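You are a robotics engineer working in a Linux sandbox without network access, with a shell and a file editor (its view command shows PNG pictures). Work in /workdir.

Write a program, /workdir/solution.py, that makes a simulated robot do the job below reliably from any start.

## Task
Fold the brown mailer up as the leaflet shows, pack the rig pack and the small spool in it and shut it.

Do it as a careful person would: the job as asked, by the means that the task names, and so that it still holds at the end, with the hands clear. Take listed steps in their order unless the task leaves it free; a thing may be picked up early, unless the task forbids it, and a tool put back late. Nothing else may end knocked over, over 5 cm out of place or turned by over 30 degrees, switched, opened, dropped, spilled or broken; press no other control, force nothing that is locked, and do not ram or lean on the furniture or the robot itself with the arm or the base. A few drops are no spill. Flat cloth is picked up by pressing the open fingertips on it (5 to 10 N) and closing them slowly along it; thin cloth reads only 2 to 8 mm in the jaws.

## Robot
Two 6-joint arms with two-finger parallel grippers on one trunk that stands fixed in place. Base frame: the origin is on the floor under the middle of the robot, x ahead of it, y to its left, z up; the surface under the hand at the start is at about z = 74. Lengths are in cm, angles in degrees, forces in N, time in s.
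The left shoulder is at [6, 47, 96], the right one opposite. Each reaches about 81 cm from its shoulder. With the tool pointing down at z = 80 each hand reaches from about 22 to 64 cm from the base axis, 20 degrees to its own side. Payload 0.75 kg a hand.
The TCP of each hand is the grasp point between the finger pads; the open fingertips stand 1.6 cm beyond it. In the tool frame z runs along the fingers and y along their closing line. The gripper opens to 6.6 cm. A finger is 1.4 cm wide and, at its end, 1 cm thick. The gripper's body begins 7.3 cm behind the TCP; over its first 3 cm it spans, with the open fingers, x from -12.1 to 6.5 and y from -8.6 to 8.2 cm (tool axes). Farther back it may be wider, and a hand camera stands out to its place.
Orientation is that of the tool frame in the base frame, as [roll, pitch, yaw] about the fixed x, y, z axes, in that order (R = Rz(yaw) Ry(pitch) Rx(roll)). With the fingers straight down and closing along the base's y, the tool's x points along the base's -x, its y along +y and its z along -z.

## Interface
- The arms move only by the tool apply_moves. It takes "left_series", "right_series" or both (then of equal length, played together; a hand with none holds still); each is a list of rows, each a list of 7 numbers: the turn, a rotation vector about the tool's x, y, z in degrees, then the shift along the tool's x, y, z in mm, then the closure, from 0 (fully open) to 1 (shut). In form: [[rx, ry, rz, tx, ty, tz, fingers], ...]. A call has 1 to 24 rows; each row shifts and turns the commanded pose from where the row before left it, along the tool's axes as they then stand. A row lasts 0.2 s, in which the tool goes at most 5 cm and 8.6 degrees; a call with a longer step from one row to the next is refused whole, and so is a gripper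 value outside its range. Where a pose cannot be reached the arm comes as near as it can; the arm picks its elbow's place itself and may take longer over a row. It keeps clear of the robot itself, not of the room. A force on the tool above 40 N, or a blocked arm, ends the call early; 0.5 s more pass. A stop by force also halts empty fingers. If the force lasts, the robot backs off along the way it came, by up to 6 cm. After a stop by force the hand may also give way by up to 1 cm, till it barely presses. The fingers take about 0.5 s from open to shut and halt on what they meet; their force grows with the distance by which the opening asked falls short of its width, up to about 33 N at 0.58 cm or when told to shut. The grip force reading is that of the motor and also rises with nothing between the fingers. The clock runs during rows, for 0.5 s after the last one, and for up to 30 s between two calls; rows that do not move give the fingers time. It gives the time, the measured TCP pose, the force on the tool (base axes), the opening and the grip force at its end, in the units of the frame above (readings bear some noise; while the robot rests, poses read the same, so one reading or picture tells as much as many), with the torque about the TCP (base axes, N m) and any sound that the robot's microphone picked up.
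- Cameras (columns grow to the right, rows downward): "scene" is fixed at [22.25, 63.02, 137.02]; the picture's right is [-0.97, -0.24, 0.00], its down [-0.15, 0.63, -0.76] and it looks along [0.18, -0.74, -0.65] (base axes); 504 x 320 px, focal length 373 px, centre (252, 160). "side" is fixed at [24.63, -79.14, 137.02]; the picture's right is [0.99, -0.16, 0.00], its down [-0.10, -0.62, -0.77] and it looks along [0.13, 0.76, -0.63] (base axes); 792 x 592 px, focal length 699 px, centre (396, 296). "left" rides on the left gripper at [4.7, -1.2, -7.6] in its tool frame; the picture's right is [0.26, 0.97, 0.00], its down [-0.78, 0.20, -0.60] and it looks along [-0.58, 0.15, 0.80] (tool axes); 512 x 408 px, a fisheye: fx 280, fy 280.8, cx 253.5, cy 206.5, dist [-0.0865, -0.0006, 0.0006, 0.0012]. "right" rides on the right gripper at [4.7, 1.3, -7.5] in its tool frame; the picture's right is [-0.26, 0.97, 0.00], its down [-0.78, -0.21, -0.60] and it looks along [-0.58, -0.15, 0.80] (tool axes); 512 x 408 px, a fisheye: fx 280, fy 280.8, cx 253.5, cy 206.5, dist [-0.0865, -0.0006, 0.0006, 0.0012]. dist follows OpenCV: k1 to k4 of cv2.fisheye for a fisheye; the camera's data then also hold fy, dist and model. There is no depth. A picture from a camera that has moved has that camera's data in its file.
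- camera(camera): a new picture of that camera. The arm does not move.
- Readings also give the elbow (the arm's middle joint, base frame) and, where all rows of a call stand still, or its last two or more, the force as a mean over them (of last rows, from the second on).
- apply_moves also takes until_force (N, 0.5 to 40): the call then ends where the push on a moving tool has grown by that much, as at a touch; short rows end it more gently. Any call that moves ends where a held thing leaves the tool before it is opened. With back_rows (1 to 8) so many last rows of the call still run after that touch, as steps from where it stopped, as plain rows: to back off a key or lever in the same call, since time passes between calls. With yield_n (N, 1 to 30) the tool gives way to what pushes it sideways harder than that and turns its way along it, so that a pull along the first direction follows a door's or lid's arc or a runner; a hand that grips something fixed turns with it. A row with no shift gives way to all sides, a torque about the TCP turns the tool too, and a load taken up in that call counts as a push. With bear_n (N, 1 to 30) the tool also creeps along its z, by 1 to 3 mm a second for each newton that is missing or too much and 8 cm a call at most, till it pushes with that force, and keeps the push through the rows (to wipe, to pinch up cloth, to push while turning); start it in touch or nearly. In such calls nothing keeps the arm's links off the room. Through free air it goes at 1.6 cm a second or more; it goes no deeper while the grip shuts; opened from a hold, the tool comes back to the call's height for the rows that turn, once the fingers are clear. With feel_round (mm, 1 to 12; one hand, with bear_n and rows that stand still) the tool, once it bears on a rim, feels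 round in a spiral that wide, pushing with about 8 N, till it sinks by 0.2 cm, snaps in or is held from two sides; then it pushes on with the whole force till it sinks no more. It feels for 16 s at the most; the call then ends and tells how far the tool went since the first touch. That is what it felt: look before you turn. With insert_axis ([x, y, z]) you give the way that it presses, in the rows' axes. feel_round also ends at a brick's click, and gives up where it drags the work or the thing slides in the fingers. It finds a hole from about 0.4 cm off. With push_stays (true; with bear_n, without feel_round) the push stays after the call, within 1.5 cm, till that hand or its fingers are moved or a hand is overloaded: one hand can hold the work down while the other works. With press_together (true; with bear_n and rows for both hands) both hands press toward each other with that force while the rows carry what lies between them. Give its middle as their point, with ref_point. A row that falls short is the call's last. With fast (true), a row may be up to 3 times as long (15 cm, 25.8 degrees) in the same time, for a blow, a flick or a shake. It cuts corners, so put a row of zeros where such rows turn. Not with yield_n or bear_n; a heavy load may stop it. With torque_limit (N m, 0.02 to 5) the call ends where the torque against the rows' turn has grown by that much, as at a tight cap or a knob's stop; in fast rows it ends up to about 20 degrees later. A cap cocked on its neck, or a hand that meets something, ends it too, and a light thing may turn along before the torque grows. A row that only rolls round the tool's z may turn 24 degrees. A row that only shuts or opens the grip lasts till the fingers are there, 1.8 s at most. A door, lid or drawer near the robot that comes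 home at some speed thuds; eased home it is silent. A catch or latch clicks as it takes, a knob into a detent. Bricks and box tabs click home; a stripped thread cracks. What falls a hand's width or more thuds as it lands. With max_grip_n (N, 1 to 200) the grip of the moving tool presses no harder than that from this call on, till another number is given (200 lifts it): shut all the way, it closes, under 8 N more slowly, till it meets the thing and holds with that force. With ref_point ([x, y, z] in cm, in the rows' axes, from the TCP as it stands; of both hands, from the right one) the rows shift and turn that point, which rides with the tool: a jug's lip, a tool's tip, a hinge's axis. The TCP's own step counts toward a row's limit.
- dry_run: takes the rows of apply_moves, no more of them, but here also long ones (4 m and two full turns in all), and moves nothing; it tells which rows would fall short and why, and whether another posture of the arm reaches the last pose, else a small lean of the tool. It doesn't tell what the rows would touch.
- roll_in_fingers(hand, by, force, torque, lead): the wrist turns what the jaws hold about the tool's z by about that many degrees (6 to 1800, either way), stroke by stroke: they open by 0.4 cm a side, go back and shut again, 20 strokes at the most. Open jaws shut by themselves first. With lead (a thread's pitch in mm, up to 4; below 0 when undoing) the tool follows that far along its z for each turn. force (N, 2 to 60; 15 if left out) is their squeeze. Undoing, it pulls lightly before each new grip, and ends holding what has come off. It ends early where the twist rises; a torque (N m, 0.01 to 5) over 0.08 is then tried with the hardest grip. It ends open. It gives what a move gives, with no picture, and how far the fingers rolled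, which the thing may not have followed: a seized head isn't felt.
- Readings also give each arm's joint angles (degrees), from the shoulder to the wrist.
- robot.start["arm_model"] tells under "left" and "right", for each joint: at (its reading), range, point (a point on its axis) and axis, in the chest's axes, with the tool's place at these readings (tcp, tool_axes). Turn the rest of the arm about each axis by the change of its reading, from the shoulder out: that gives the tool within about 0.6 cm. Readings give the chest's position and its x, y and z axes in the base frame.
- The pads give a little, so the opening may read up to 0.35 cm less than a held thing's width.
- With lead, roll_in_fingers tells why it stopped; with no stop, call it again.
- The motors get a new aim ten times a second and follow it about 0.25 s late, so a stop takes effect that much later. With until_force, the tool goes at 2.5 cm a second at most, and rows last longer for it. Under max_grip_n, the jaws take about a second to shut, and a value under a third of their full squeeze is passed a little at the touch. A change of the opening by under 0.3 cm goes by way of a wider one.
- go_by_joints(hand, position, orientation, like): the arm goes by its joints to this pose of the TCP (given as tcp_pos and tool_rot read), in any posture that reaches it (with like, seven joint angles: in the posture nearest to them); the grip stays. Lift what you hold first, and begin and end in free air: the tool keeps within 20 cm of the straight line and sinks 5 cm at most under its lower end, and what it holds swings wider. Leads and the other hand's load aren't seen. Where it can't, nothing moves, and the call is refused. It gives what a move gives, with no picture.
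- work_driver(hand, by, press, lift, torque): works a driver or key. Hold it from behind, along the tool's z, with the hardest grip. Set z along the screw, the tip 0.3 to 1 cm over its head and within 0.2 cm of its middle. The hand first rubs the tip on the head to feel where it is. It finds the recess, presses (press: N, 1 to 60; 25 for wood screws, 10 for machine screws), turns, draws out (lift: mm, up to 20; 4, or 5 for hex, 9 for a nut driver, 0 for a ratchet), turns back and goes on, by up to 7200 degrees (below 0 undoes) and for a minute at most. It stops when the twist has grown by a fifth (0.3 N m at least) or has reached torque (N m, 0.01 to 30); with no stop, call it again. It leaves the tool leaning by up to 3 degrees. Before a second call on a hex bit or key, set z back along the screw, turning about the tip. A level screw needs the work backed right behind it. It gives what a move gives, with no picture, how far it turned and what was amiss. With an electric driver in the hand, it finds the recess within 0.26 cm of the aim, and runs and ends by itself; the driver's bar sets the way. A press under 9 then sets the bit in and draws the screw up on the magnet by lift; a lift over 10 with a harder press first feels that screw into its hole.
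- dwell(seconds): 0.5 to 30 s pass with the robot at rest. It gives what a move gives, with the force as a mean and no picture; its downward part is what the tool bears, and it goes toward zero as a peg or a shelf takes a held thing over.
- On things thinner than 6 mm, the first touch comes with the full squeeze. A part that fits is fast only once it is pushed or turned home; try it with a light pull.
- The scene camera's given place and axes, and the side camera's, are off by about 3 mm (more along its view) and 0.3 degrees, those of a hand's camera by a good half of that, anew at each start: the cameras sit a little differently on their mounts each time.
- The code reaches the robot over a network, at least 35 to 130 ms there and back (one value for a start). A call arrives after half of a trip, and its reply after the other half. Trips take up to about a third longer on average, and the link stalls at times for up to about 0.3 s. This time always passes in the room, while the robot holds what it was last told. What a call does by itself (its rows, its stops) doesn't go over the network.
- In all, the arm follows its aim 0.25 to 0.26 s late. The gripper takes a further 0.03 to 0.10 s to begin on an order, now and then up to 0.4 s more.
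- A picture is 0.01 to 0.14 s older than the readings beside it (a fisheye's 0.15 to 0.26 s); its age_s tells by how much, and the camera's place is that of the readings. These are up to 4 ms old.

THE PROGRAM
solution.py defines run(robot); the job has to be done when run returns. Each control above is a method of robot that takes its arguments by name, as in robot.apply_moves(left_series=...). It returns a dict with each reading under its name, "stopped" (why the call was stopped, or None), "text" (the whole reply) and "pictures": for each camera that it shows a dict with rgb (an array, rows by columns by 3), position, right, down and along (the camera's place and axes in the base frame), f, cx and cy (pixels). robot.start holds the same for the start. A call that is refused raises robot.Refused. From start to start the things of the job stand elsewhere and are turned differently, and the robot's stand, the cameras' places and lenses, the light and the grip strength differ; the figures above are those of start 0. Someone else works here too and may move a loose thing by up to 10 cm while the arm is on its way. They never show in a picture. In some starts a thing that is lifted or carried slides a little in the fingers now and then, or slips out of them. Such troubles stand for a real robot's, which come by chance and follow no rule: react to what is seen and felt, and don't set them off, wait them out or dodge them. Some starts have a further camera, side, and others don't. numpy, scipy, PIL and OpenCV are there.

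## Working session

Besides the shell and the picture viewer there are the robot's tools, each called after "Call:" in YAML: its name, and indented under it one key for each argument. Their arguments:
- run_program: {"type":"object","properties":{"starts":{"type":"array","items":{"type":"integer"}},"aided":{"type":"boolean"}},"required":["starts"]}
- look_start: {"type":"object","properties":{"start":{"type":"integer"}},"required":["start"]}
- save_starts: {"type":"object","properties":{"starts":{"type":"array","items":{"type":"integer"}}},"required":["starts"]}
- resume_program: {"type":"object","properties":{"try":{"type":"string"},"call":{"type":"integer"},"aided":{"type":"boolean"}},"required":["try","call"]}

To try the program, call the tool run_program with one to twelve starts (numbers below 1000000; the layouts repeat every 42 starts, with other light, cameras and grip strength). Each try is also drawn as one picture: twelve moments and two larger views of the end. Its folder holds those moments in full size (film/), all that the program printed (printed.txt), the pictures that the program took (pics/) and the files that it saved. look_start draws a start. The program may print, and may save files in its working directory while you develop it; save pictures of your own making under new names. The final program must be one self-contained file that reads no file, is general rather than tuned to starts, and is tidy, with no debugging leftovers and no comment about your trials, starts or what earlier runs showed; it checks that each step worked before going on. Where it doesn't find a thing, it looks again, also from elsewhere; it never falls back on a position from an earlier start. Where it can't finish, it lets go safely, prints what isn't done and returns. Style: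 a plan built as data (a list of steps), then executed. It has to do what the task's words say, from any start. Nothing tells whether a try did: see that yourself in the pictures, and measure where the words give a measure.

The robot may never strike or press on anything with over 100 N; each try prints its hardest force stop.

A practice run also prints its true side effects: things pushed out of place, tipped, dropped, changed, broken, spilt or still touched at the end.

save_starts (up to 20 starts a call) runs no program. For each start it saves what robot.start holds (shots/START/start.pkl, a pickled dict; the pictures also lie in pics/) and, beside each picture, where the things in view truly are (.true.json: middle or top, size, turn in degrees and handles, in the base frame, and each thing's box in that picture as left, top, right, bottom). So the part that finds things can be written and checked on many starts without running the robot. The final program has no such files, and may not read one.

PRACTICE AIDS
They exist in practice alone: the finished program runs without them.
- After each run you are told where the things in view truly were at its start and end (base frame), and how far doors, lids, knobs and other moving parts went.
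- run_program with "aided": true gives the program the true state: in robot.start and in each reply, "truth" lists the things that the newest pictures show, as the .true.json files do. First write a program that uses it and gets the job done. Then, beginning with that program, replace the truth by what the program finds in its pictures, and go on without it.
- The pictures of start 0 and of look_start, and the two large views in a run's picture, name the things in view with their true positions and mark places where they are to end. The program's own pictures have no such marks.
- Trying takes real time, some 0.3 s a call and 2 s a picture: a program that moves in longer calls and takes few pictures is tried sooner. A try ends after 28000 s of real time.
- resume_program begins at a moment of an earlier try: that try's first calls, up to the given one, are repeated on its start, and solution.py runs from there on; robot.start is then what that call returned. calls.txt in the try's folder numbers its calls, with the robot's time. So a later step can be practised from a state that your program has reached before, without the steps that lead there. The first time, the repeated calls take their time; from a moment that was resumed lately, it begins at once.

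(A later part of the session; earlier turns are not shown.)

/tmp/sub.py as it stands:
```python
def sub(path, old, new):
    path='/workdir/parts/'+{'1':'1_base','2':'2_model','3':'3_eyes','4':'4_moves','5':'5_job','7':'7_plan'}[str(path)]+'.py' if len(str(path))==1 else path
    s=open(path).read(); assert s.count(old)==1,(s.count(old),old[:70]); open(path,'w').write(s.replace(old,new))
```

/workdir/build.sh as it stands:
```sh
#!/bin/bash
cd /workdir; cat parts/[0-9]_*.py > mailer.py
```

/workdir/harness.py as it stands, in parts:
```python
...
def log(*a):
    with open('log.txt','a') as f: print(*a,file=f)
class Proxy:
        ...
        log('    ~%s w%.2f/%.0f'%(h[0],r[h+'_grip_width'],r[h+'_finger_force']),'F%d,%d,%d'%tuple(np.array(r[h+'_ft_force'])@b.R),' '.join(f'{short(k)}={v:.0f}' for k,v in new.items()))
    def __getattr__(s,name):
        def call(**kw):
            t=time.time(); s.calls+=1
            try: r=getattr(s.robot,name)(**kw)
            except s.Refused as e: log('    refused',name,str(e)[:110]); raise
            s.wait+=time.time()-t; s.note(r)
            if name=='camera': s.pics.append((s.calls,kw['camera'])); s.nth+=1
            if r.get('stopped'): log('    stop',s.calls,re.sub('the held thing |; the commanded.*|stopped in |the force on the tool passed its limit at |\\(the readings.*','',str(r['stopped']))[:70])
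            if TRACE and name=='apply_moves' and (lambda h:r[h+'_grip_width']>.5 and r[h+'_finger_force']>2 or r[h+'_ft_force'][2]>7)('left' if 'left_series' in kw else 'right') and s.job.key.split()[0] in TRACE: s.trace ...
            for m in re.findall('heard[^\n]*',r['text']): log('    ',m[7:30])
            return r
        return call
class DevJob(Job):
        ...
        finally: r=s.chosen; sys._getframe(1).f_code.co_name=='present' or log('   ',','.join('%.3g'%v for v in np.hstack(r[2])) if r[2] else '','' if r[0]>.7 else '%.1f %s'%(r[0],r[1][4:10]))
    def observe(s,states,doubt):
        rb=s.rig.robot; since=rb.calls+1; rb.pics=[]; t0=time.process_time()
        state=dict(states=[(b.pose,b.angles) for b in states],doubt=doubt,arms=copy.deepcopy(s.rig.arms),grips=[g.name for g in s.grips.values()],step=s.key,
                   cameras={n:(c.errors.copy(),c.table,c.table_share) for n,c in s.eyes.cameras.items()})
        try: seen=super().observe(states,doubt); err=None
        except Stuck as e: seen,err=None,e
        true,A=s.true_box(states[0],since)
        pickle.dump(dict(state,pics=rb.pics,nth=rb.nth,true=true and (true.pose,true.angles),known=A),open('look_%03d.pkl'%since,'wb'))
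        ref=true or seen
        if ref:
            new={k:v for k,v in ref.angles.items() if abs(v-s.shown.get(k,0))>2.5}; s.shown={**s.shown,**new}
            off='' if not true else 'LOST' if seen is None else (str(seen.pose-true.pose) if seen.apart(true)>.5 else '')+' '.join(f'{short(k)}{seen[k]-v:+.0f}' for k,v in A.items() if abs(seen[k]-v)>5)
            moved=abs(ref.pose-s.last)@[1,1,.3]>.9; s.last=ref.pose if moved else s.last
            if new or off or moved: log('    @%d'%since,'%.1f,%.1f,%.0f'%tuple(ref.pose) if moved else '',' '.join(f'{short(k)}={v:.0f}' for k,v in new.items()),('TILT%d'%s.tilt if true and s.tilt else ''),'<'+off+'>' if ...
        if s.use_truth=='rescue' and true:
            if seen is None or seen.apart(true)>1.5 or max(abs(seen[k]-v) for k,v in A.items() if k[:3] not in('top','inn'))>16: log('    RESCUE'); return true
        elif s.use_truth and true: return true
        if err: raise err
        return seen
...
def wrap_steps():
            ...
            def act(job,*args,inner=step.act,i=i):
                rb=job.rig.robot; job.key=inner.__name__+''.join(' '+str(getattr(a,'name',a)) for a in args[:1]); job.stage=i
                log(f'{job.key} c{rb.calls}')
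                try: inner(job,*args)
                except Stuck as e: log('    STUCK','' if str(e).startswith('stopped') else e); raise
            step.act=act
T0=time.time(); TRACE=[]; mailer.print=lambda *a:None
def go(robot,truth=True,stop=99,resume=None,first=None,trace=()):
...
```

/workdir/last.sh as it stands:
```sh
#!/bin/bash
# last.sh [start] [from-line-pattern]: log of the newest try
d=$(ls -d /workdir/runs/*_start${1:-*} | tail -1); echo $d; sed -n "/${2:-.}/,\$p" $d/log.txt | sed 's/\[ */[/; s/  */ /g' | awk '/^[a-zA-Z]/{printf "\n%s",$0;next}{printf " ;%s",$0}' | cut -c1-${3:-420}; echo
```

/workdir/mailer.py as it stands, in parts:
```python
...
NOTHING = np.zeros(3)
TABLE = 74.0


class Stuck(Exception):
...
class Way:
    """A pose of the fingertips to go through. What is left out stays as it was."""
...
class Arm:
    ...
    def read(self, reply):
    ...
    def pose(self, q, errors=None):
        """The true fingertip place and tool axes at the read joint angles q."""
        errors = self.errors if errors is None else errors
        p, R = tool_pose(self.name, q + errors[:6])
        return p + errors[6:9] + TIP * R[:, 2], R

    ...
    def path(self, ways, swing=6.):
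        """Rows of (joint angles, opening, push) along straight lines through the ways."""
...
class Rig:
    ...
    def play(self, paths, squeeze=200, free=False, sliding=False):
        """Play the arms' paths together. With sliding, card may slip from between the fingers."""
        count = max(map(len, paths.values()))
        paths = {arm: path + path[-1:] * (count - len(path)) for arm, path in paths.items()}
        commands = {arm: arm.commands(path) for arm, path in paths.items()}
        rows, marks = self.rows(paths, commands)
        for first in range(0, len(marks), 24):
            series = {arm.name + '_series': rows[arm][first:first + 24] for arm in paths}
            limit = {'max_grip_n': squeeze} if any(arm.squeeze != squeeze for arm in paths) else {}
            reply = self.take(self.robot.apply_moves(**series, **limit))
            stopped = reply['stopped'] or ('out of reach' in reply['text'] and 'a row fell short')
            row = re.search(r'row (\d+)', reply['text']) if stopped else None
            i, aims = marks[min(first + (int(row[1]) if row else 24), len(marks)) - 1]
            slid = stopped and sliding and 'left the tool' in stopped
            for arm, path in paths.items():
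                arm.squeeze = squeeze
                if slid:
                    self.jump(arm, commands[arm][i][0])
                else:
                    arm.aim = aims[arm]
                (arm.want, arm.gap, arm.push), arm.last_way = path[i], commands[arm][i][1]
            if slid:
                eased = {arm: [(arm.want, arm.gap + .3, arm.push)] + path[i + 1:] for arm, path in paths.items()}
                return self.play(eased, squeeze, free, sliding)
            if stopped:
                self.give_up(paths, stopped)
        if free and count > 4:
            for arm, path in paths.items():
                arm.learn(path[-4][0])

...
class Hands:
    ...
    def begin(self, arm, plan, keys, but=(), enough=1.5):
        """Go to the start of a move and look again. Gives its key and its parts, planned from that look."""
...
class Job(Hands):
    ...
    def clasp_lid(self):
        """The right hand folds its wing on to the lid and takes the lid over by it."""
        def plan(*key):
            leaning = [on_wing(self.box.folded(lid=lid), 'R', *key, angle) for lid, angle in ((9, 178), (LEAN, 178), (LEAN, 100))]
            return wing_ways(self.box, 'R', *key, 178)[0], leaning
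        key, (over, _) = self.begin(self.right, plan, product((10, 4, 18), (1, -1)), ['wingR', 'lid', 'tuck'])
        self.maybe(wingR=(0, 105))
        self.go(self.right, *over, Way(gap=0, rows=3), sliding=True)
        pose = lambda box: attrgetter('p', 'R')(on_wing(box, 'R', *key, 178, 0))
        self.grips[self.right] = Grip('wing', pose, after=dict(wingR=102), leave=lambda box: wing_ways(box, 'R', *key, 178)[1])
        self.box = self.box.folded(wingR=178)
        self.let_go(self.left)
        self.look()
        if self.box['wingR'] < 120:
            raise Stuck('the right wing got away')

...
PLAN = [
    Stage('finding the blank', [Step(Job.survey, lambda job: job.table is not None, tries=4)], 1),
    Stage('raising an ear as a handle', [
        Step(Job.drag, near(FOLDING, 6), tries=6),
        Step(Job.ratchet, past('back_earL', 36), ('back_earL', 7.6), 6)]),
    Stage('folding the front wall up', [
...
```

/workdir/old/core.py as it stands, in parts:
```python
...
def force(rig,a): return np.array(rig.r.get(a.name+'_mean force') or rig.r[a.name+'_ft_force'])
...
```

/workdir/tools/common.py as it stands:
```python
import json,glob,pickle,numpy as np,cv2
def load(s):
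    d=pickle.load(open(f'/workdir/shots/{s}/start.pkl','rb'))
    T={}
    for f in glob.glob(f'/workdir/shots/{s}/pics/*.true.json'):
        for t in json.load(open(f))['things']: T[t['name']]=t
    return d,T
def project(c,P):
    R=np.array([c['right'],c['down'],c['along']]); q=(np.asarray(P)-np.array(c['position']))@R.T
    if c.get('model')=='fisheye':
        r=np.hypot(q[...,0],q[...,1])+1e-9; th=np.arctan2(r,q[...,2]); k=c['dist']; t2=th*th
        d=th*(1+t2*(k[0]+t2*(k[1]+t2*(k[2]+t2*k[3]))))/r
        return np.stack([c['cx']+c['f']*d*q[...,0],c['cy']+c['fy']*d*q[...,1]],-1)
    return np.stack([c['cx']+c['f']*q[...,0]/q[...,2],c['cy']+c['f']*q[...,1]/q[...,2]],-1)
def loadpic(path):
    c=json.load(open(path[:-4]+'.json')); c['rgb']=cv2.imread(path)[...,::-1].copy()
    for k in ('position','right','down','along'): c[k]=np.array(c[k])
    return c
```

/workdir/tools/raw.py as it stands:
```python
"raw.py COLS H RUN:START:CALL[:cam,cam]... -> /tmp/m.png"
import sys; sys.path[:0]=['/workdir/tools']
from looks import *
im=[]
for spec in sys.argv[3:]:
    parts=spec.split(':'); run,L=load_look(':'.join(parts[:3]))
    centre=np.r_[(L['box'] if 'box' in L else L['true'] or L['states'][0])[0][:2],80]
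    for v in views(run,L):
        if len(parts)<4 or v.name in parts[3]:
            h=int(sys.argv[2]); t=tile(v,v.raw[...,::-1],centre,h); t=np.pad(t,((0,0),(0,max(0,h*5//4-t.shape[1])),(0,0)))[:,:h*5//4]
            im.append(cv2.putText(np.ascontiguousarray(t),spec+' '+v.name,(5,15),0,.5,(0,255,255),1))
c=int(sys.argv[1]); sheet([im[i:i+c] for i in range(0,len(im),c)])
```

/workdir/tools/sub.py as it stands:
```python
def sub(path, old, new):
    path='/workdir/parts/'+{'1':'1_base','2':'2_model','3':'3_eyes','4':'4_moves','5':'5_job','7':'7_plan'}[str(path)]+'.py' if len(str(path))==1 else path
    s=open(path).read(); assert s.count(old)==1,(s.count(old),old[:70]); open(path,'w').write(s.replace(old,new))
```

```bash
cd /workdir && for s in 42 53 44 49; do ./last.sh $s "." 330 | sed '/^pack rig/,$d'; done
```

```text
/workdir/runs/084_start42

survey c0 ; blank off [-0.1 0. -0. ] ; scene 1 [0. -0.1 0.1 0.1 0. -0.3] rms [0.01, 0.04, 0.06, 0.04, 0.06, 0.03] ; right 7 [-0.9 0.1 0.3 2.4 -1.5 -3.6 -0.4 -0.3 0.1 -0. -0. -0.1] rms [0.1, 0.13, 0.22, 0.34, 0.25, 0.22] ; left 7 [0.3 -0.1 0.1 -1.2 -0.5 1.2 -0.3 -0.1 -0. -0. 0.3 -0.1] rms [0.02, 0.03, 0.04, 0.09, 0.05, 0.06] ; si
drag c30 ; 3,180  ; @32 35.5,3.3,-72  ; @36 35.9,13.2,-80 
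drag c38 ; -1,180  ; @44 35.9,17.3,-84 
ratchet back_earL c46 ; 180,0  ; @56 36.2,16.9,-85 
ratchet back_earL c58 ; 180,0  ; @68 beL=24 
ratchet back_earL c70 ; 180,0  ; @80 36.7,16.0,-86 beL=40 
carry c82 ; 180,2.2,-1 0.4 table ; @91 35.7,18.6,-83 beL=43 
ratchet front c93 ; 0,0  ; @103 front=12 
ratchet front c105 ; 0,0  ; stop 113 row 2 (left hand): 40 N  ; STUCK 
ratchet front c118 ; 0,0  ; @129 37.5,18.4,-82 front=25 
ratchet front c131 ; 0,0  ; @140 38.8,18.4,-82 front=35 
crease_front c142 ; 11.5,45,180  ; 19,180,0 0.6 other  ; @158 front=90 feL=-22 feR=-22 
carry c163 ; 180,2.2,-1 0.5 table ; @165 39.2,18.6,-83  ; stop 169 row 6 (left hand): left the tool ; @174 36.0,19.2,-83 
raise_back c176 ; 158,2.2,-1 0.5 table ; @191 36.8,15.4,-92 back=75 beL=2 
hold_back c193 ; 33,7.15,1  ; @202 back=90 
recline c205 ; 270,180  ; @217 lid=-80 wR=45 
fold_ear back_earL c220 ; 35,40,330  ; @230 beL=92 
fold_ear front_earL c233 ; 15,38,180  ; @243 37.7,14.4,-91 front=78 feL=55 
fold_ear front_earL c246 ; 15,38,180  ; @248 front=83  ; @255 front=78 feL=84 
right_front c258 ; 60  ; @268 front=90 
close_left c271 ; -1.1,180,8  ; click ; @285 front=87 feL=89 oL=90 tL=80 iL=99 TILT1 
seat L c288 ; -0.4,180,8  ; @295 tL=95 iL=84 <feL+7 tL-5>
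tip_up c298 ; -1,0,0  ; @303 36.9,15.0,-89 lid=-46 wR=23 <tL-6>
fold_ear back_earR c308 ; 35,40,240  ; @311 32.0,13.2,-90 tip=10 TILT9  ; @318 beR=89 TILT9 
fold_ear front_earR c321 ; 15,38,270  ; @323 beR=86 TILT9  ; @330 beR=89 feR=84 TILT9 
close_right c333 ; -0.4,180,14  ; click ; @349 31.3,9.9,-93 feR=89 oR=90 tR=79 iR=100 tip=0 <beR+5 tR-8 iR+9>
seat R c352 ; -0.4,180,14  ; @354 <feR+5 beR+6 tR-9 iR+9> ; @359 tR=95 iR=85 <feR+5 beR+7 tR-17 iR+19>
/workdir/runs/084_start53

survey c0 ; blank off [-0.1 -0.3 0. ] ; scene 1 [-0.1 0.7 0.3 -0. 0.1 0.2] rms [0.02, 0.05, 0.08, 0.02, 0.07, 0.02] ; right 7 [-0.4 0.2 0.2 -0.4 -2.1 0.8 -0.9 0. -0. 0.1 -0. -0. ] rms [0.08, 0.03, 0.06, 0.16, 0.21, 0.13] ; left 7 [-0.1 -0.1 0.1 -0.1 0.9 0.7 0.3 -0.2 0.2 -0. -0. -0.2] rms [0.06, 0.06, 0.05, 0.15, 0.16, 0.18] ; si
drag c31 ; 3,180  ; @33 40.8,15.5,-96  ; @37 36.6,18.3,-95 
ratchet back_earL c39 ; 180,0  ; @49 beL=23 
ratchet back_earL c51 ; 180,0  ; @61 36.9,17.7,-96 beL=40 
carry c63 ; 180,2.2,-1 0.2 table ; @72 36.0,18.6,-82 beL=43 
ratchet front c74 ; 0,0  ; stop 82 row 7 (left hand): 40 N  ; STUCK  ; @85 front=7 
ratchet front c87 ; 0,0  ; @98 36.8,18.4,-82 front=18 
ratchet front c100 ; 0,0  ; @109 front=28 
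crease_front c111 ; 11.5,35,180  ; 9,180,0 0.5 stand ; @127 front=89 feL=-18 feR=-18 
raise_back c132 ; 144,2.2,1 0.2 table ; @135 37.6,18.6,-82  ; @145 36.5,15.6,-93 back=76 beL=-1 
hold_back c147 ; 36,7.42,1  ; @156 back=90 
recline c159 ; 270,180  ; @169 lid=-77 wR=46 
fold_ear back_earL c172 ; 35,40,330  ; @182 beL=89 
fold_ear front_earL c185 ; 15,38,180  ; @195 front=78 feL=80 
right_front c198 ; 60  ; @208 front=89 
close_left c211 ; -1.1,180,8  ; click ; @226 36.7,15.0,-91 feL=89 oL=90 tL=80 iL=99 <feL-9 beL+6 iL+6>
seat L c229 ; -0.4,180,8  ; @231 front=86 beL=95 <feL-7 iL+5> ; @236 tL=95 iL=84 <feL-8>
tip_up c239 ; -1,0,0  ; @244 35.6,15.6,-90 lid=-44 beL=89 wR=25 <iL+6>
fold_ear back_earR c249 ; 35,40,240  ; @252 32.0,13.1,-90 tip=10 TILT9  ; @259 beR=86 TILT9 <tL-5>
fold_ear front_earR c262 ; 15,38,270  ; @264 beR=81 wR=22 TILT9  ; @271 beR=86 feR=78 TILT9 <beR-8>
fold_ear front_earR c274 ; 15,38,270  ; @276 TILT9 <beR-7> ; @283 feR=84 TILT9 <beR-8>
fold_ear back_earR c286 ; 35,40,300 -0.8 mailer ; STUCK the right arm has no room for the mailer ; @289 31.7,12.8,-91 tip=0 
tip_up c292 ; -1,0,7 
close_right c300 ; -0.4,180,14  ; @303 32.4,13.0,-90 beR=82 wR=27 tip=10 TILT10  ; click ; @316 31.3,9.6,-93 beR=89 feR=89 oR=90 tR=79 iR=100 wR=24 tip=0 <iR+10 tR-10 beR-6>
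seat R c319 ; -0.4,180,14  ; @321 <iR+11 tR-11 beR-6> ; @326 tR=92 iR=88 <iR+9 feR-7 tR-10 beR-6>
/workdir/runs/084_start44

survey c0 ; blank off [0.2 0. -0. ] ; scene 1 [-0.4 -0.3 0.5 0. -0.1 0.1] rms [0.08, 0.05, 0.09, 0.05, 0.02, 0.01] ; right 7 [-0.1 0.2 -0.3 0.7 1.6 1.8 0.8 -0.3 0.1 0.1 0.1 -0. ] rms [0.09, 0.04, 0.04, 0.21, 0.19, 0.07] ; left 7 [0.3 -0.1 -0.3 -1.1 -0. -0.6 0. 0.1 -0.1 -0.1 0.2 -0. ] rms [0.03, 0.03, 0.03, 0.07, 0.06, 0.08] ; si
drag c30 ; 3,180  ; @32 32.3,1.8,-85  ; @36 33.9,8.1,-87 
drag c38 ; -1,180  ; @44 35.4,15.4,-88 
ratchet back_earL c46 ; 180,0  ; @56 35.6,14.9,-89 beL=24 
ratchet back_earL c58 ; 180,0  ; @68 beL=41 
carry c70 ; 180,2.2,-1 0.3 table ; @79 35.8,18.4,-83 beL=43 
ratchet front c81 ; 0,0  ; @91 front=14 
ratchet front c93 ; 0,0  ; @102 36.6,18.2,-82 front=17 
ratchet front c104 ; 0,0  ; @114 37.8,18.2,-83 front=26 
ratchet front c116 ; 0,0  ; @126 39.2,18.2,-83 front=35 
crease_front c128 ; 11.5,35,180  ; 19,180,0 0.5 other  ; @144 front=87 feL=-13 feR=-13 
carry c149 ; 180,2.2,-1 0.4 table ; @158 35.9,18.5,-83 
raise_back c160 ; 158,2.2,-1 0.5 table ; stop 169 row 5 (left hand): left the tool ; @177 36.1,15.6,-94 back=75 beL=-0 
hold_back c179 ; 36,7.42,1  ; @188 back=90 
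recline c191 ; 270,180  ; @203 lid=-82 wR=49 
fold_ear back_earL c206 ; 35,40,330  ; @216 beL=84 
fold_ear front_earL c219 ; 15,38,180  ; @221 beL=87  ; @228 front=78 beL=84 feL=81 
right_front c231 ; 60  ; @241 front=88 
close_left c244 ; -1.1,180,8  ; click ; @258 beL=89 feL=89 oL=90 tL=79 iL=100 TILT1 <tL-12 feL-5 iL+12 wR-5>
seat L c261 ; -0.4,180,8  ; @263 TILT1 <tL-14 iL+13 wR-5> ; @268 beL=86 tL=94 iL=85 <wR-6>
tip_up c271 ; -1,180,7  ; @275 34.7,15.9,-92 lid=-49 beL=90 wR=25 
fold_ear back_earR c280 ; 35,25,210  ; @283 32.1,13.0,-90 tip=10 TILT10 <tL-7> ; @290 beR=87 TILT10 <tL-6>
fold_ear front_earR c293 ; 15,38,180  ; @302 feR=86 wR=28 TILT10 <tL-6 feR-12>
fold_ear front_earR c305 ; 15,38,270  ; @307 TILT10 <feR-13> ; @314 front=85 feR=99 TILT10 <beR-7 feR-30> ; RESCUE
close_right c317 ; -0.4,180,14  ; click ; @333 31.2,10.3,-94 beR=89 feR=90 oR=90 tR=81 iR=98 wR=25 tip=0 <iR+7 tR-5>
seat R c336 ; -0.4,180,14  ; @338 <beR+6 iR+7 tR-6> ; @343 tR=93 iR=86 <beR+7 feR-7 iR-5 tR+5>
/workdir/runs/084_start49

survey c0 ; blank off [-0.1 -0.2 0. ] ; scene 1 [0.1 0. -0.1 -0. -0.1 0.1] rms [0.0, 0.01, 0.02, 0.05, 0.01, 0.02] ; right 7 [-0.2 -0.3 -0.3 1.1 0.2 0. -0. -0.6 -0.4 -0.1 -0.1 0.2] rms [0.14, 0.08, 0.04, 0.13, 0.43, 0.11] ; left 7 [-0.3 0.1 0.1 0.8 1.6 0.6 0.4 -0. 0.1 0. 0.1 -0. ] rms [0.08, 0.1, 0.03, 0.28, 0.15, 0.08] ; side 1
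drag c30 ; 3,180  ; @32 33.0,12.9,-73  ; @36 34.9,16.6,-76 
ratchet back_earL c38 ; 180,0  ; @48 35.3,15.8,-77 beL=24 
ratchet back_earL c50 ; 180,0  ; @60 35.7,15.4,-78 beL=40 
carry c62 ; 180,2.2,-1 0.2 table ; @71 35.9,18.7,-82 beL=43 
ratchet front c73 ; 0,0 
ratchet front c85 ; 0,0  ; @95 37.5,18.6,-82 
ratchet front c97 ; 0,0  ; @107 38.3,18.5,-81 
ratchet front c109 ; 0,0  ; @119 front=12 
crease_front c121 ; 11.5,45,180  ; 14,180,0 0.3 stand ; @137 front=88 feL=-15 feR=-15 
carry c142 ; 180,2.2,-1 0.4 table ; @151 35.8,18.8,-83 
raise_back c153 ; 158,2.2,-1 0.4 table ; @168 36.4,15.7,-94 back=73 beL=-1 
hold_back c170 ; 36,7.42,1  ; @179 back=90 feL=-18 
recline c182 ; 270,180  ; @194 36.6,15.8,-96 lid=-50 wR=43 
fold_ear back_earL c197 ; 35,40,330  ; @207 beL=86 feL=-15 
fold_ear front_earL c210 ; 15,38,180  ; @212 beL=81  ; @219 36.3,15.7,-94 front=78 beL=86 feL=80 
fold_ear front_earL c222 ; 15,38,180  ; @231 feL=91 
right_front c234 ; 60  ; @237 front=75  ; @244 front=88 
close_left c247 ; -1.1,180,8  ; @249 feL=89  ; click ; @261 lid=-47 beL=89 oL=90 tL=84 iL=95 TILT1 <iL+6 tL-9>
seat L c264 ; -0.4,180,8  ; @266 TILT1 <iL+6 tL-9> ; @271 tL=94 iL=86 <iL-12 tL+11>
tip_up c274 ; -1,0,0  ; @279 36.9,16.1,-93 wR=27 
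fold_ear back_earR c284 ; 35,40,150  ; @287 31.9,13.3,-90 tip=10 TILT9  ; @294 beR=88 TILT9 
fold_ear front_earR c297 ; 15,38,90  ; @306 feR=80 TILT9 
close_right c309 ; -0.4,180,14 0.7 things ; click ; @326 31.3,10.4,-93 feR=89 oR=90 tR=82 iR=97 tip=0 <iR+14 tR-14>
seat R c329 ; -0.4,180,14  ; @331 <iR+15 tR-14 beR+6> ; @336 lid=-44 tR=93 iR=86 <iR+7 tR-7 beR+8>
```

```bash
cd /workdir && python tools/raw.py 4 330 084:44:419 084:44:429 084:42:432 084:42:442; ls runs/084_start44/film; cat tools/looks.py | head -40
```

```text
00_0s.png
01_94s.png
02_160s.png
03_282s.png
04_357s.png
05_430s.png
06_500s.png
07_549s.png
08_593s.png
09_663s.png
10_691s.png
11_742s.png
import sys,glob,pickle,os; sys.path[:0]=['/workdir','/workdir/tools']
from harness import *
from common import loadpic
def files(run): return sorted(f for f in glob.glob(f'{run}/pics/*.png') if not os.path.basename(f).startswith('000'))
def picfiles(run,L):
    F=files(run)
    if 'nth' in L: return F[L['nth']-len(L['pics']):L['nth']]
    calls=[int(l.split()[0]) for l in open(run+'/calls.txt') if l.split()[-1]=='camera']
    for shift in (0,1,2,3):
        try: out=[F[calls.index(c-shift)] for c,_ in L['pics']]
        except ValueError: continue
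        if all(f.endswith(n+'.png') for f,(_,n) in zip(out,L['pics'])): return out
class Rb: pass
CACHE={}
def views(run,L):
    out=[]
    for f,(_,n) in zip(picfiles(run,L),L['pics']):
        pic=loadpic(f); cam=Camera(pic,L['arms'].get(n)); e,cam.table,cam.table_share=L['cameras'][n]; cam.errors[:]=e
        if (run,n) in CACHE and not os.environ.get('OLD'): cam.table=CACHE[run,n]
        elif (cam.table[0]-cam.table[2])/cam.table.sum()>.06 and not os.environ.get('OLD'):
            c=np.vstack([cv2.imread(g)[::8,::8,::-1].reshape(-1,3) for g in files(run) if g.endswith(n+'.png')][::3]).astype(np.float32); c=c[(c.sum(1)>200)&(c.sum(1)<480)]
            cam.table=CACHE.setdefault((run,n),np.median(c[(c[:,0]-c[:,2])/c.sum(1)<.03],0)) if (run,n) not in CACHE else CACHE[run,n]
        out.append(View(pic,cam,L['arms'].values())); out[-1].name=n; out[-1].raw=pic['rgb']
    return out
def draw(v,box,col=(0,255,0),img=None):
    img=np.ascontiguousarray(v.raw[...,::-1]).copy() if img is None else img
    for name,pts in OUTLINES.items():
        for a,b in zip(pts,np.roll(pts,1,0)):
            P=np.array([box.on(name,*p) for p in np.linspace(a,b,6)]); cv2.polylines(img,[np.rint(v.pixels(P)*8).astype(np.int32)],False,col,1,cv2.LINE_AA,3)
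    return img
def load_look(spec):
    r,s,n=spec.split(':'); run=f'/workdir/runs/{int(r):03d}_start{s}'
    f=(glob.glob(f'{run}/look_{int(n):03d}.pkl')+glob.glob(f'{run}/item_{int(n):03d}.pkl'))[0]; return run,pickle.load(open(f,'rb'))
def tile(v,img,centre,size=400):
    "crop round a point"
    if not v.camera.arm:
        c=v.pixels(centre); h=int(v.camera.focal[0]*26/length(centre-v.place.position)); x,y=np.clip(c,h,[img.shape[1]-h,img.shape[0]-h]).astype(int); img=img[max(y-h,0):y+h,max(x-h,0):x+h]
    return cv2.resize(img,(size*img.shape[1]//img.shape[0],size),interpolation=cv2.INTER_CUBIC)
def sheet(rows,out='/tmp/m.png'):
    rows=[np.hstack(r) for r in rows]; w=max(r.shape[1] for r in rows); cv2.imwrite(out,np.vstack([np.pad(r,((0,0),(0,w-r.shape[1]),(0,0))) for r in rows]))
```

View /tmp/m.png

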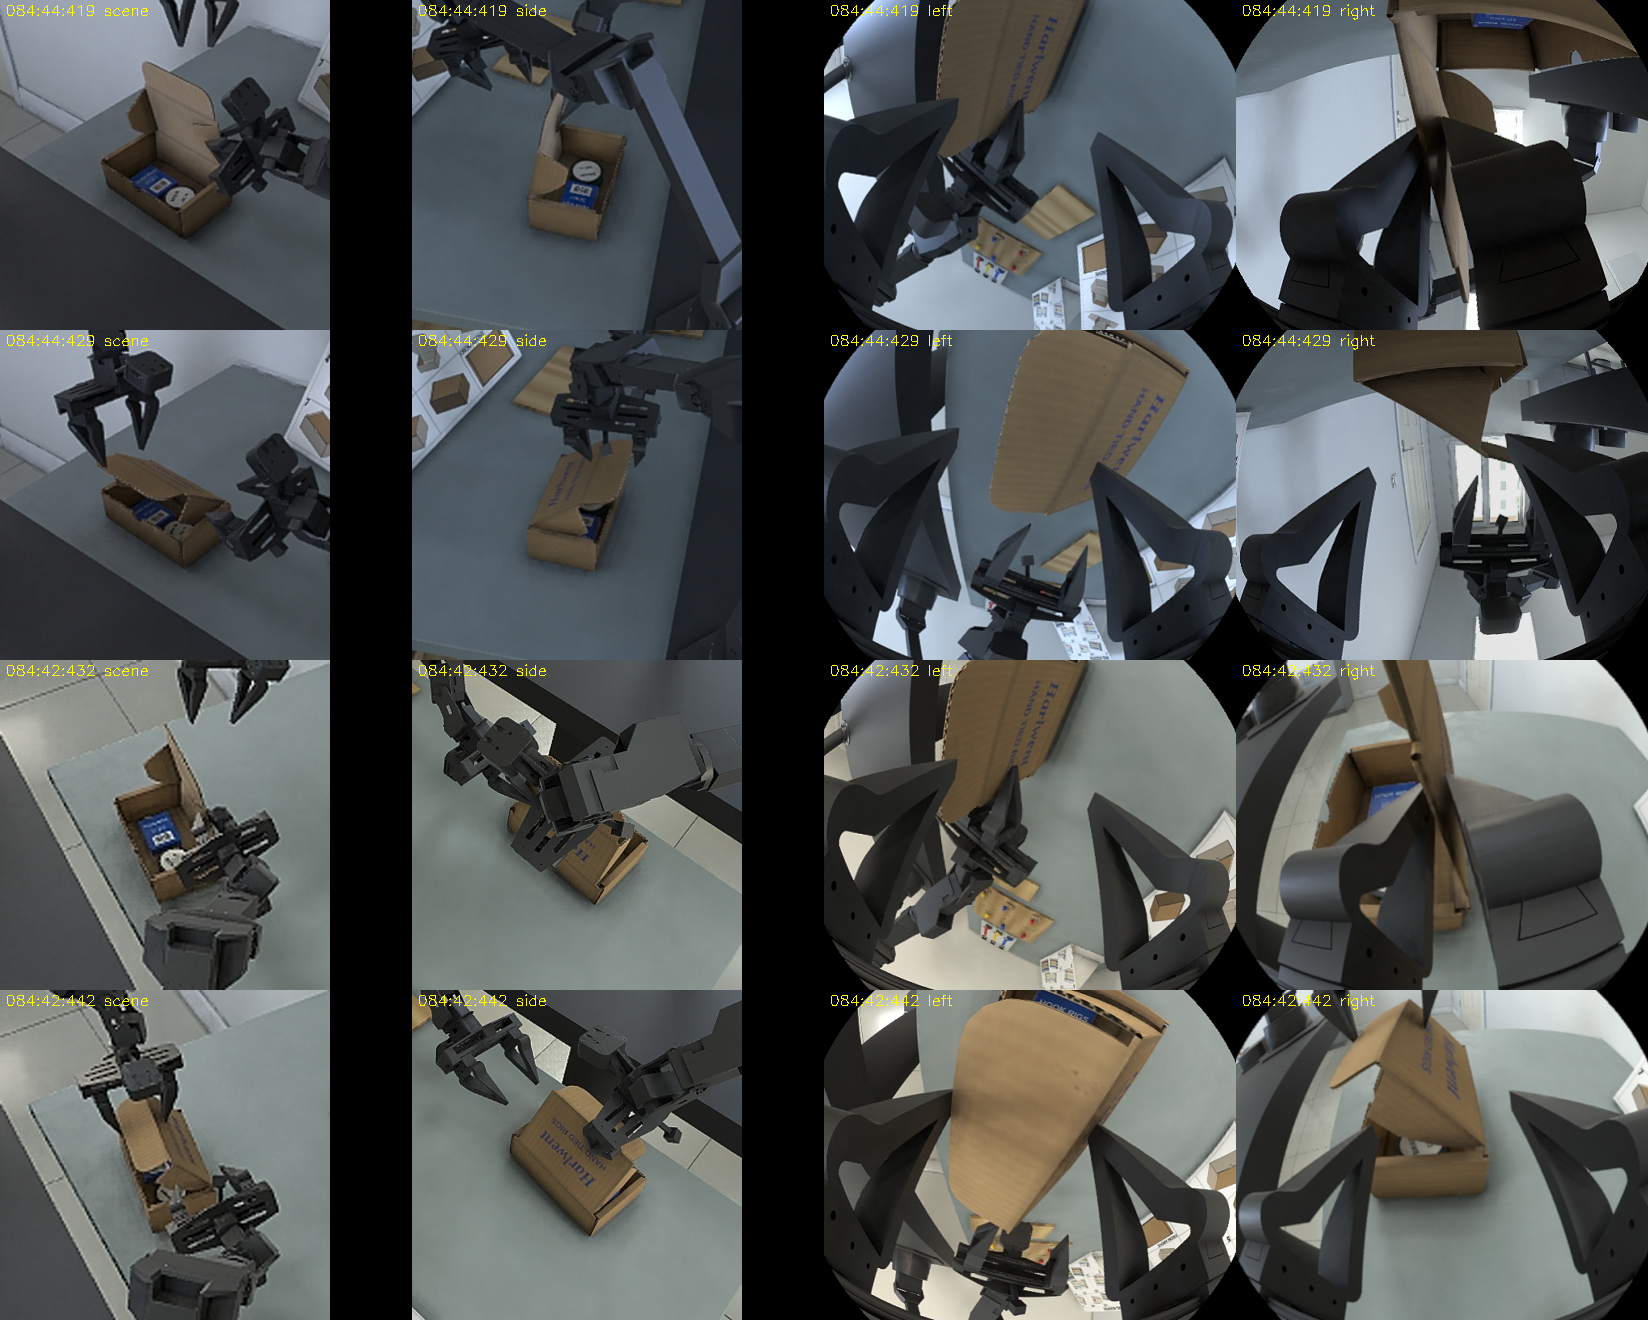

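```bash
cd /workdir && cat tools/sim2d.py tools/p5.py tools/lid.py; sed -n 110,195p parts/2_model.py
```

```text
"2D quasi-static batch model of the lid closure: dofs box y, lid a, tuck t, hand dy dz"
import numpy as np
rad=np.radians; L,T,HY,HZ=10.01,5.24,5.15,5.95
d=lambda ang:np.stack([-np.sin(ang),np.cos(ang)],-1)
cr=lambda r,f:r[...,0]*f[...,1]-r[...,1]*f[...,0]
perp=lambda v:np.stack([-v[...,1],v[...,0]],-1)
def params(n,seed=0,lid=(-30,-15),prop=99):
    r=np.random.default_rng(seed); u=lambda a,b:r.uniform(a,b,n)
    return dict(muf=u(.4,.9),mut=u(.35,.6),W=u(.6,1.2),kl=u(.28,.5),kt=u(.27,.45),dy=u(-.5,.5),dz=u(-.4,.4),dtilt=u(-2,2),a0=u(*lid),t0=u(56,68),ea=u(-6,6),et=u(-10,10),prop=u(0,.9)+prop,wall=u(-5.5,-5.0))
def simulate(P,plan,row=.2,dt=5e-4,k=40.,log=None,hold=0):
    "plan(a,t)-> rows of (y,z,tilt,gap,push); tilt>0: wrist to the front"
    n=len(P['W']); rows=np.array([plan(a,t) for a,t in zip(P['a0']+P['ea'],P['t0']+P['et'])])
    y=np.zeros(n); a=rad(P['a0']); t=rad(P['t0']); ra,rt=a.copy(),t.copy(); h=np.zeros((n,2)); H0=np.array([HY,HZ])
    ra=.635*(ra-rad(15)) if hold else ra; ta,tt=ra.copy(),rt.copy(); ra0=0*ra if hold else ra.copy(); st=np.zeros((n,16)); sy=np.zeros(n); tmax=rt/.635+rad(15); out=[]; m=int(row/dt)
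    for i in range(1,rows.shape[1]):
      prev=None
      for j in range(m):
        c=rows[:,i-1]+(rows[:,i]-rows[:,i-1])*(j+1)/m
        tilt=rad(c[:,2]+P['dtilt']); up=d(tilt); bk=-perp(up); p=c[:,:2]+np.c_[P['dy'],P['dz']]+h; g=c[:,3:4]/2
        H=H0+np.c_[y,0*y]; ul,ut=d(a),d(a+t); A=H+L*ul; E=A+T*ut; Wl=np.c_[y+P['wall']-.15,np.full(n,HZ-.15)]
        ri,fi=p+g*bk,p-g*bk; ro,fo=ri+.85*bk,fi-.85*bk; dn=np.tile([0,-1.],(n,1))
        # point, segment start, direction, length, owner of point, owner of segment (0 box 1 lid 2 tuck 3 hand)
        C=[(ri,H,ul,L,3,1),(ro,H,ul,L,3,1),(fi,H,ul,L,3,1),(ri,A,ut,T,3,2),(fi,A,ut,T,3,2),(fo,A,ut,T,3,2),(A,ri,up,7,1,3),(A,fi,up,7,1,3),(E,fi,up,7,2,3),
           (E,Wl,dn,5.6,2,0),(Wl,A,ut,T,0,2),(Wl,fo,d(tilt+.21),6,0,3),(Wl,fi,-bk,.85,0,3),(fi,Wl,dn,5.6,3,0),(A,ri,bk,.85,1,3),(E,fi,-bk,.85,2,3)]
        pt,s0,u=(np.stack([x[q] for x in C],1) for q in range(3)); ln,op,os=(np.array([x[q] for x in C]) for q in(3,4,5))
        s=((pt-s0)*u).sum(-1); sc=np.clip(s,0,ln); v=pt-s0-sc[...,None]*u; dist=np.sqrt((v*v).sum(-1))+1e-9; nrm=v/dist[...,None]
        pen=np.maximum(.3-dist,0); N=k*pen*(1+pen/.03*pen/.3); tg=perp(nrm)
        ds=0 if prev is None else (s-prev)*(u*tg).sum(-1); prev=s
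        mu=np.where((op==3)|(os==3),P['muf'][:,None],.45); st=np.clip(st-k*ds,-mu*N,mu*N); F=N[...,None]*nrm+st[...,None]*tg
        share=lambda test:(test(op)*1.-test(os))[None]
        Fb=(F*share(lambda o:o<3)[...,None]).sum(1); Ma=(cr(pt-H[:,None],F)*share(lambda o:(o==1)|(o==2))).sum(1); Mt=(cr(pt-A[:,None],F)*share(lambda o:o==2)).sum(1)
        ta=np.maximum(ta,ra0+.635*(a-ra0-rad(15))); ra+=(ta-ra)*dt/1.2; tmax=np.maximum(tmax,t); rt+=(.635*(tmax-rad(15))-rt)*dt/1.2
        Ma=Ma-P['kl']*57.3*(a-ra)-800*np.maximum(a-rad(91),0); Mt=Mt-P['kt']*57.3*(t-rt); Ma=np.sign(Ma)*np.maximum(abs(Ma)-1,0); Mt=np.sign(Mt)*np.maximum(abs(Mt)-1,0)
        Fb[:,0]-=5*np.maximum(y-P["prop"],0); lim=P['mut']*np.maximum(P['W']-Fb[:,1],0); y=y+(i>hold)*dt*np.sign(Fb[:,0])*np.maximum(abs(Fb[:,0])-lim,0)/.12
        a=a+(i>hold)*dt*Ma/6; t=t+dt*Mt/1.2; h=h+dt*(-Fb-np.c_[5*np.maximum(y-P["prop"],0),0*y]-[6,8]*h-np.c_[0*y,c[:,4]])/.5
      out.append(np.c_[y,np.degrees(a),np.degrees(t),Fb,E[:,0]-Wl[:,0],E[:,1]])
    return np.stack(out,1)
def report(o,P,every=3):
    ok=(o[:,-1,5]>0)&(o[:,-1,1]>84); print('ok %.2f'%ok.mean(),{k:round(float(np.corrcoef(v,ok)[0,1]),2) for k,v in P.items() if 0<ok.mean()<1 and abs(np.corrcoef(v,ok)[0,1])>.2})
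    for i in range(0,o.shape[1],every) if every else []:
        q=np.percentile(o[:,i],[5,50,95],0); print(i+1,'y %.1f %.1f %.1f | a %.0f %.0f %.0f | t %.0f %.0f %.0f'%tuple(q[:,:3].T.ravel()),'| F %.1f %.1f'%tuple(q[1,3:5]),'| tip %.1f %.1f z%.1f'%(q[0,5],q[1,5],q[1,6]))
    return ok
import sys; sys.path[:0]=['/workdir/tools','/workdir']
import sim2d,mailer,warnings; from sim2d import params,simulate,report
warnings.simplefilter('ignore')
from mailer import *
np.set_printoptions(precision=1,suppress=True,linewidth=200)
o=dict(lid=18,W=0,every=0,n=200,seed=5); o.update({k:eval(v) for k,v in (a.split('=') for a in sys.argv[1:])})
for k,v in o.items():
    if k.isupper() and k!='W': setattr(mailer,k,v)
def plan(a,t):
    b=Box((0,0,0),dict(back=90,front=90,lid=a,tuck=30)); A,B,C,_=shut_ways(b,90,0); ws=A[1:]+A[-1:]*4+B+C+C[-1:]*2
    return [[w.p[1],w.p[2]-TABLE+.15,np.degrees(np.arcsin(w.R[1,2])),w.gap+.3,-(w.push[2] if w.push is not None else 0)*.5] for w in ws]
P=params(o['n'],o['seed'],(o['lid']-3,o['lid']+3)); P['ea']*=.5; P['t0']=P['t0']*0+35; P['W']+=o['W']
r=simulate(P,plan,dt=5e-4,hold=14)[:,:38]; r[:,-1,1]+=16; print(sys.argv[1:],end=' '); report(r,P,o['every']); print('   tmax',np.percentile(r[:,:,2].max(1),[5,50,95]))
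import sys; sys.path.insert(0,'/workdir')
from fake import *
tables=pickle.load(open('/workdir/ck/tables.pkl','rb')); s=int(sys.argv[1])
for st in sys.argv[2:]:
    mailer.SHUTTING=eval(st); OUT.clear()
    j=make(s,tables[s]); j.box=Box((31.3,10,-92),dict(front=85,back=85,lid=-47,wingR=20,**{k:v for S in 'LR' for k,v in {**side_angles(S,90,92,87),'front_ear'+S:89,'back_ear'+S:89}.items()}))
    j.travel(j.left,j.left.posture(np.array([41,40,102.]),frame(-EZ,EY)))
    print(st,dry(j,len(PLAN)-1),j.box.pose)
    j.box=j.box.folded(lid=46,tuck=64); j.pressed=False
    print(dry(j,len(PLAN)-1),end=' ')
    print('; '.join('%s %.1f %s %s'%(o[0],o[1],o[2][:3],','.join('%.0f'%v for v in np.hstack(o[3])) if o[3] else '') for o in OUT))
        R = self.panel(name)[0]
        return self.on(name, *at), frame(-R @ heading(azimuth), sign * R[:, 2])

    def distance(self, points, but=()):
        chosen = [i for i, name in enumerate(PANELS) if name not in but]
        R, shift = (column[chosen] for column in self.frames)
        flat = (points.astype(np.float32) - shift[:, None]) @ R
        return np.hypot(np.maximum(beyond(flat, chosen), 0), np.maximum(abs(flat[..., 2]) - CARD / 2, 0)).min()

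    def contains(self, point):
        return (abs((point - self.origin) @ self.R - [0, 0, 2]) < [7, 4, 2]).all()

    def apart(self, other):
        """How far the mailer's ends lie from those of another state."""
        return length(self.pose[:2] - other.pose[:2]) + abs(wrap(self.pose[2] - other.pose[2])) / 5

    def toward(self, *states, count=None):
        """Close states from this one through the given ones."""
        out = []
        for a, b in zip((self,) + states, states):
            move, change = b.pose - a.pose, {name: b[name] - a[name] for name in a.angles}
            n = count or int(max(length(move[:2]) / 1.5, abs(move[2]) / 4, max(map(abs, change.values())) / 5)) + 1
            out += [Box(a.pose + move * part, {name: a[name] + change[name] * part for name in change})
                    for part in np.arange(1, n + 1) / n]
        return out


def skin(a, b, step):
    """Points on the solid between two rectangles (x0, x1, y0, y1, z)."""
    layers, points = np.linspace(a, b, int(abs(b[4] - a[4]) / step) + 2), []
    for i, (x0, x1, y0, y1, z) in enumerate(layers):
        xs, ys = (np.linspace(lo, hi, int((hi - lo) / step) + 2) for lo, hi in ((x0, x1), (y0, y1)))
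        points += [(x, y, z) for x, y in product(xs, ys) if i in (0, len(layers) - 1) or x in (x0, x1) or y in (y0, y1)]
    return np.array(points)


BODY = np.vstack([skin((-2, 2, -7.6, 7.6, -9.4), (-2, 2, -7.6, 7.6, -11.6), 1.4),
                  skin((-3, 3, -2.6, 2.6, -11.6), (-3, 3, -2.6, 2.6, -24), 2.2),
                  skin((3.5, 6.3, -2.3, 2.3, -9), (3.5, 6.6, -2.3, 2.3, -12), 1.6),
                  skin((-10.9, -10.2, -2.3, 2.3, -10), (-12.1, -6, -2.3, 2.3, -12.2), 1.6),
                  skin((-12.1, -3, -2.3, 2.3, -12.6), (-7, -3, -2.3, 2.3, -16.3), 2)])
FINGER = np.vstack([skin((-.67, .67, 0, .85, 0), (-2.4, 2.4, 0, 2.2, -6.3), .9),
                    skin((-2.4, 2.4, 0, 2.3, -7), (-2.2, 2.2, 0, 2.5, -9), 1.3)])
SHUT_FINGERS = np.vstack([FINGER, FINGER * [1, -1, 1]])


def hand_points(p, R, gap, without=-1):
    """Points on the hand, without so much of the fingers' ends."""
    finger = FINGER[FINGER[:, 2] < -without] + [0, gap / 2, 0]
    return np.vstack([BODY, finger, finger * [1, -1, 1]]) @ R.T + p


def forearm_points(arm, q):
    _, points, _ = chain(arm.name, q + arm.errors[:6])
    return np.linspace(points[3], points[2], 14) + arm.errors[6:9]


def off_stand(points):
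    """How far the points keep from the robot's own stand."""
    return np.maximum(points[:, 0] - 18, points[:, 2] - 83.7).min()


def lowest(R, gap=0):
    """How far the fingertips' lowest corner lies under their middle."""
    return .67 * abs(R[2, 0]) + (.8 + gap / 2) * abs(R[2, 1])


def touching(box, name, at, R, off=0, fingers=SHUT_FINGERS):
    """The place from which fingers touch a panel's outer face near a point."""
    flat = fingers @ R.T @ box.panel(name)[0] + [*at, 0]
    over = beyond(flat, PANELS.index(name)) < 0
    return box.on(name, *at, -CARD / 2 - off - flat[over, 2].max())


def behind(edge, inward, up, slope, depth, R, gap=0, off=0):
    """The place from which the leading fingertip touches a sloping plane from behind,
    at some depth under an edge that lies in that plane."""
    normal, along = inward * sind(slope) + up * cosd(slope), cross(inward, up)
    across = R[:, 1] * np.sign(R[:, 1] @ inward + 1e-9)
    corners = [across * y + R[:, 0] * x for y in (gap / 2 + .85, gap / 2 if gap else -.85) for x in (-.67, .67)]
    corner = max(corners, key=lambda c: c @ normal)
    return edge - depth * (up * sind(slope) - inward * cosd(slope)) - off * normal - corner + (corner @ along) * along
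```

```bash
cd /workdir && cat > /tmp/e.py <<'EOF'
from sub import sub
sub(1,"TABLE = 74.0\n","TABLE = 74.0\nROWS = 24       # in one call\n")
sub(1,"range(0, len(marks), 24)","range(0, len(marks), ROWS)")
sub(1,"rows[arm][first:first + 24]","rows[arm][first:first + ROWS]")
sub(1,"if row else 24)","if row else ROWS)")
sub(5,"self.go(self.right, *over, Way(gap=0, rows=3), sliding=True)","self.go(self.right, *over, Way(gap=0, rows=3), sliding=True)\n        self.go(self.right, Way(gap=.4, rows=3), Way(gap=0, rows=3), sliding=True)")
sub('harness.py',"""            for m in re.findall('heard""","""            if mailer.ROWS<24 and name in('apply_moves','go_by_joints'): s.fine(r)
            for m in re.findall('heard""")
sub('harness.py',"""    def __getattr__(s,name):""","""    def fine(s,r):
        j=s.job; b=j.box; a=copy.copy(j.left); a.read(r); p,R=a.pose(a.q); T={t['name'][6:]:t for t in r.get('truth') or [] if t['name'].startswith('brown')}
        f=lambda x:'%.1f,%.1f'%tuple(((np.array(x)-b.origin)@b.R)[1:]); g=lambda n,k='centre':T.get('mailer'+n,{}).get(k)
        ac=R[:,1]*np.sign(R[:,1]@b.R[:,1])*a.width/2; c=lambda n:f(j.offset+g(n)) if g(n) else '-'; n=lambda n:'%.0f'%g(n,'now') if g(n) else '-'
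        log('    =%d'%s.calls,'box',c(''),'%s %s'%(g('','yaw'),g('','tilt')),'lid',n(' lid'),c(' lid'),'tuck',n(' tuck flap'),c(' tuck flap'),'wR',n(' right lid wing'),'| front',f(p-ac),'rear',f(p+ac),'w%.2f/%.0f'%(a.width,r['left_finger_force']),'F%d,%d'%tuple((a.force@b.R)[1:]),'R%.2f/%.0f'%(r['right_grip_width'],r['right_finger_force']))
    def __getattr__(s,name):""")
sub('harness.py',"""                try: inner(job,*args)
                except Stuck as e: log('    STUCK','' if str(e).startswith('stopped') else e); raise
""","""                try: inner(job,*args)
                except Stuck as e: log('    STUCK','' if str(e).startswith('stopped') else e); raise
                finally: mailer.ROWS=24
""")
sub('harness.py',"""    def observe(s,states,doubt):""","""    def begin(s,*a,**k):
        r=super().begin(*a,**k)
        if s.key in FINE: mailer.ROWS=FINE[s.key]; log('    seen',s.box.pose,'lid %.0f tuck %.0f back %.0f'%(s.box['lid'],s.box['tuck'],s.box['back']))
        return r
    def observe(s,states,doubt):""")
sub('harness.py',"T0=time.time();","FINE={}; T0=time.time();")
EOF
PYTHONPATH=tools python /tmp/e.py && ./build.sh && cat > solution.py <<'EOF'
import sys; sys.path.insert(0,'/workdir')
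from harness import *
def run(robot):
    for st in PLAN: st.rounds=min(st.rounds,3)
    PLAN[-1].rounds=1
    FINE['tuck_in']=4
    go(robot,truth='rescue',trace=['clasp_lid'])
EOF
python - <<'EOF'
import pickle,sys
sys.path.insert(0,'/workdir')
from harness import *
L=pickle.load(open('/workdir/runs/084_start44/item_376.pkl','rb')) if 0 else pickle.load(open(sorted(__import__('glob').glob('/workdir/runs/084_start44/item_*.pkl'))[-1],'rb'))
for k in ('brown mailer','brown mailer lid','brown mailer tuck flap','rig pack'): print(L['truth'].get(k))
EOF
```

```text
{'name': 'brown mailer', 'centre': [31.3, 10.3, 74.1], 'size': [17.6, 10.3, 0.3], 'yaw': -93.0, 'tilt': 0, 'foot_top_z': [74.0, 74.3], 'call': 376}
{'name': 'brown mailer lid', 'centre': [41.0, 9.8, 82.9], 'moves': 'turns', 'axis': [-0.05, -1.0, 0.0], 'pivot': [37.0, 10.0, 79.9], 'now': -47.2, 'shut_open': [90.0, 0.0], 'call': 376}
{'name': 'brown mailer tuck flap', 'centre': [47.0, 9.4, 87.4], 'handles': [[48.4, 9.4, 88.5]], 'moves': 'turns', 'axis': [-0.05, -1.0, 0.0], 'pivot': [44.9, 9.6, 85.9], 'now': -1.2, 'shut_open': [90.0, 0.0], 'call': 376}
{'name': 'rig pack', 'centre': [31.2, 12.9, 75.1], 'size': [5.0, 6.5, 1.7], 'yaw': -3.0, 'tilt': 0, 'foot_top_z': [74.3, 76.0], 'call': 376}
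```

```bash
cd /workdir && cat > /tmp/e.py <<'EOF'
from sub import sub
sub('harness.py',"c=lambda n:f(j.offset+g(n)) if g(n) else '-'","c=lambda n:f(j.offset+g(n,'pivot')) if g(n) else '-'")
sub('harness.py',"'box',c(''),'%s %s'%(g('','yaw'),g('','tilt'))","'%s %s'%(g('','yaw'),g('','tilt'))")
EOF
PYTHONPATH=tools python /tmp/e.py; for s in $(seq 0 41); do ls shots/$s/pics | grep -q side || echo -n "$s "; done; echo; python tools/lid.py 0 "(33,12.5,-90)"
```

```text
(33,12.5,-90) None [ 33.   12.5 -90. ]
None hold_lid 1.5 joi 170,7,1; clasp_lid 1.5 joi 18,-1; fold_wing 1.2 joi 18,1; tuck_in 1.5 joi 90,12; press_lid 1.5 joi 90; reopen 1.5 joi 30,180; reopen 0.3 mai 170,2,1; clasp_lid 1.5 joi 18,-1; tuck_in 1.5 joi 90,12; press_lid 1.5 joi 90
```

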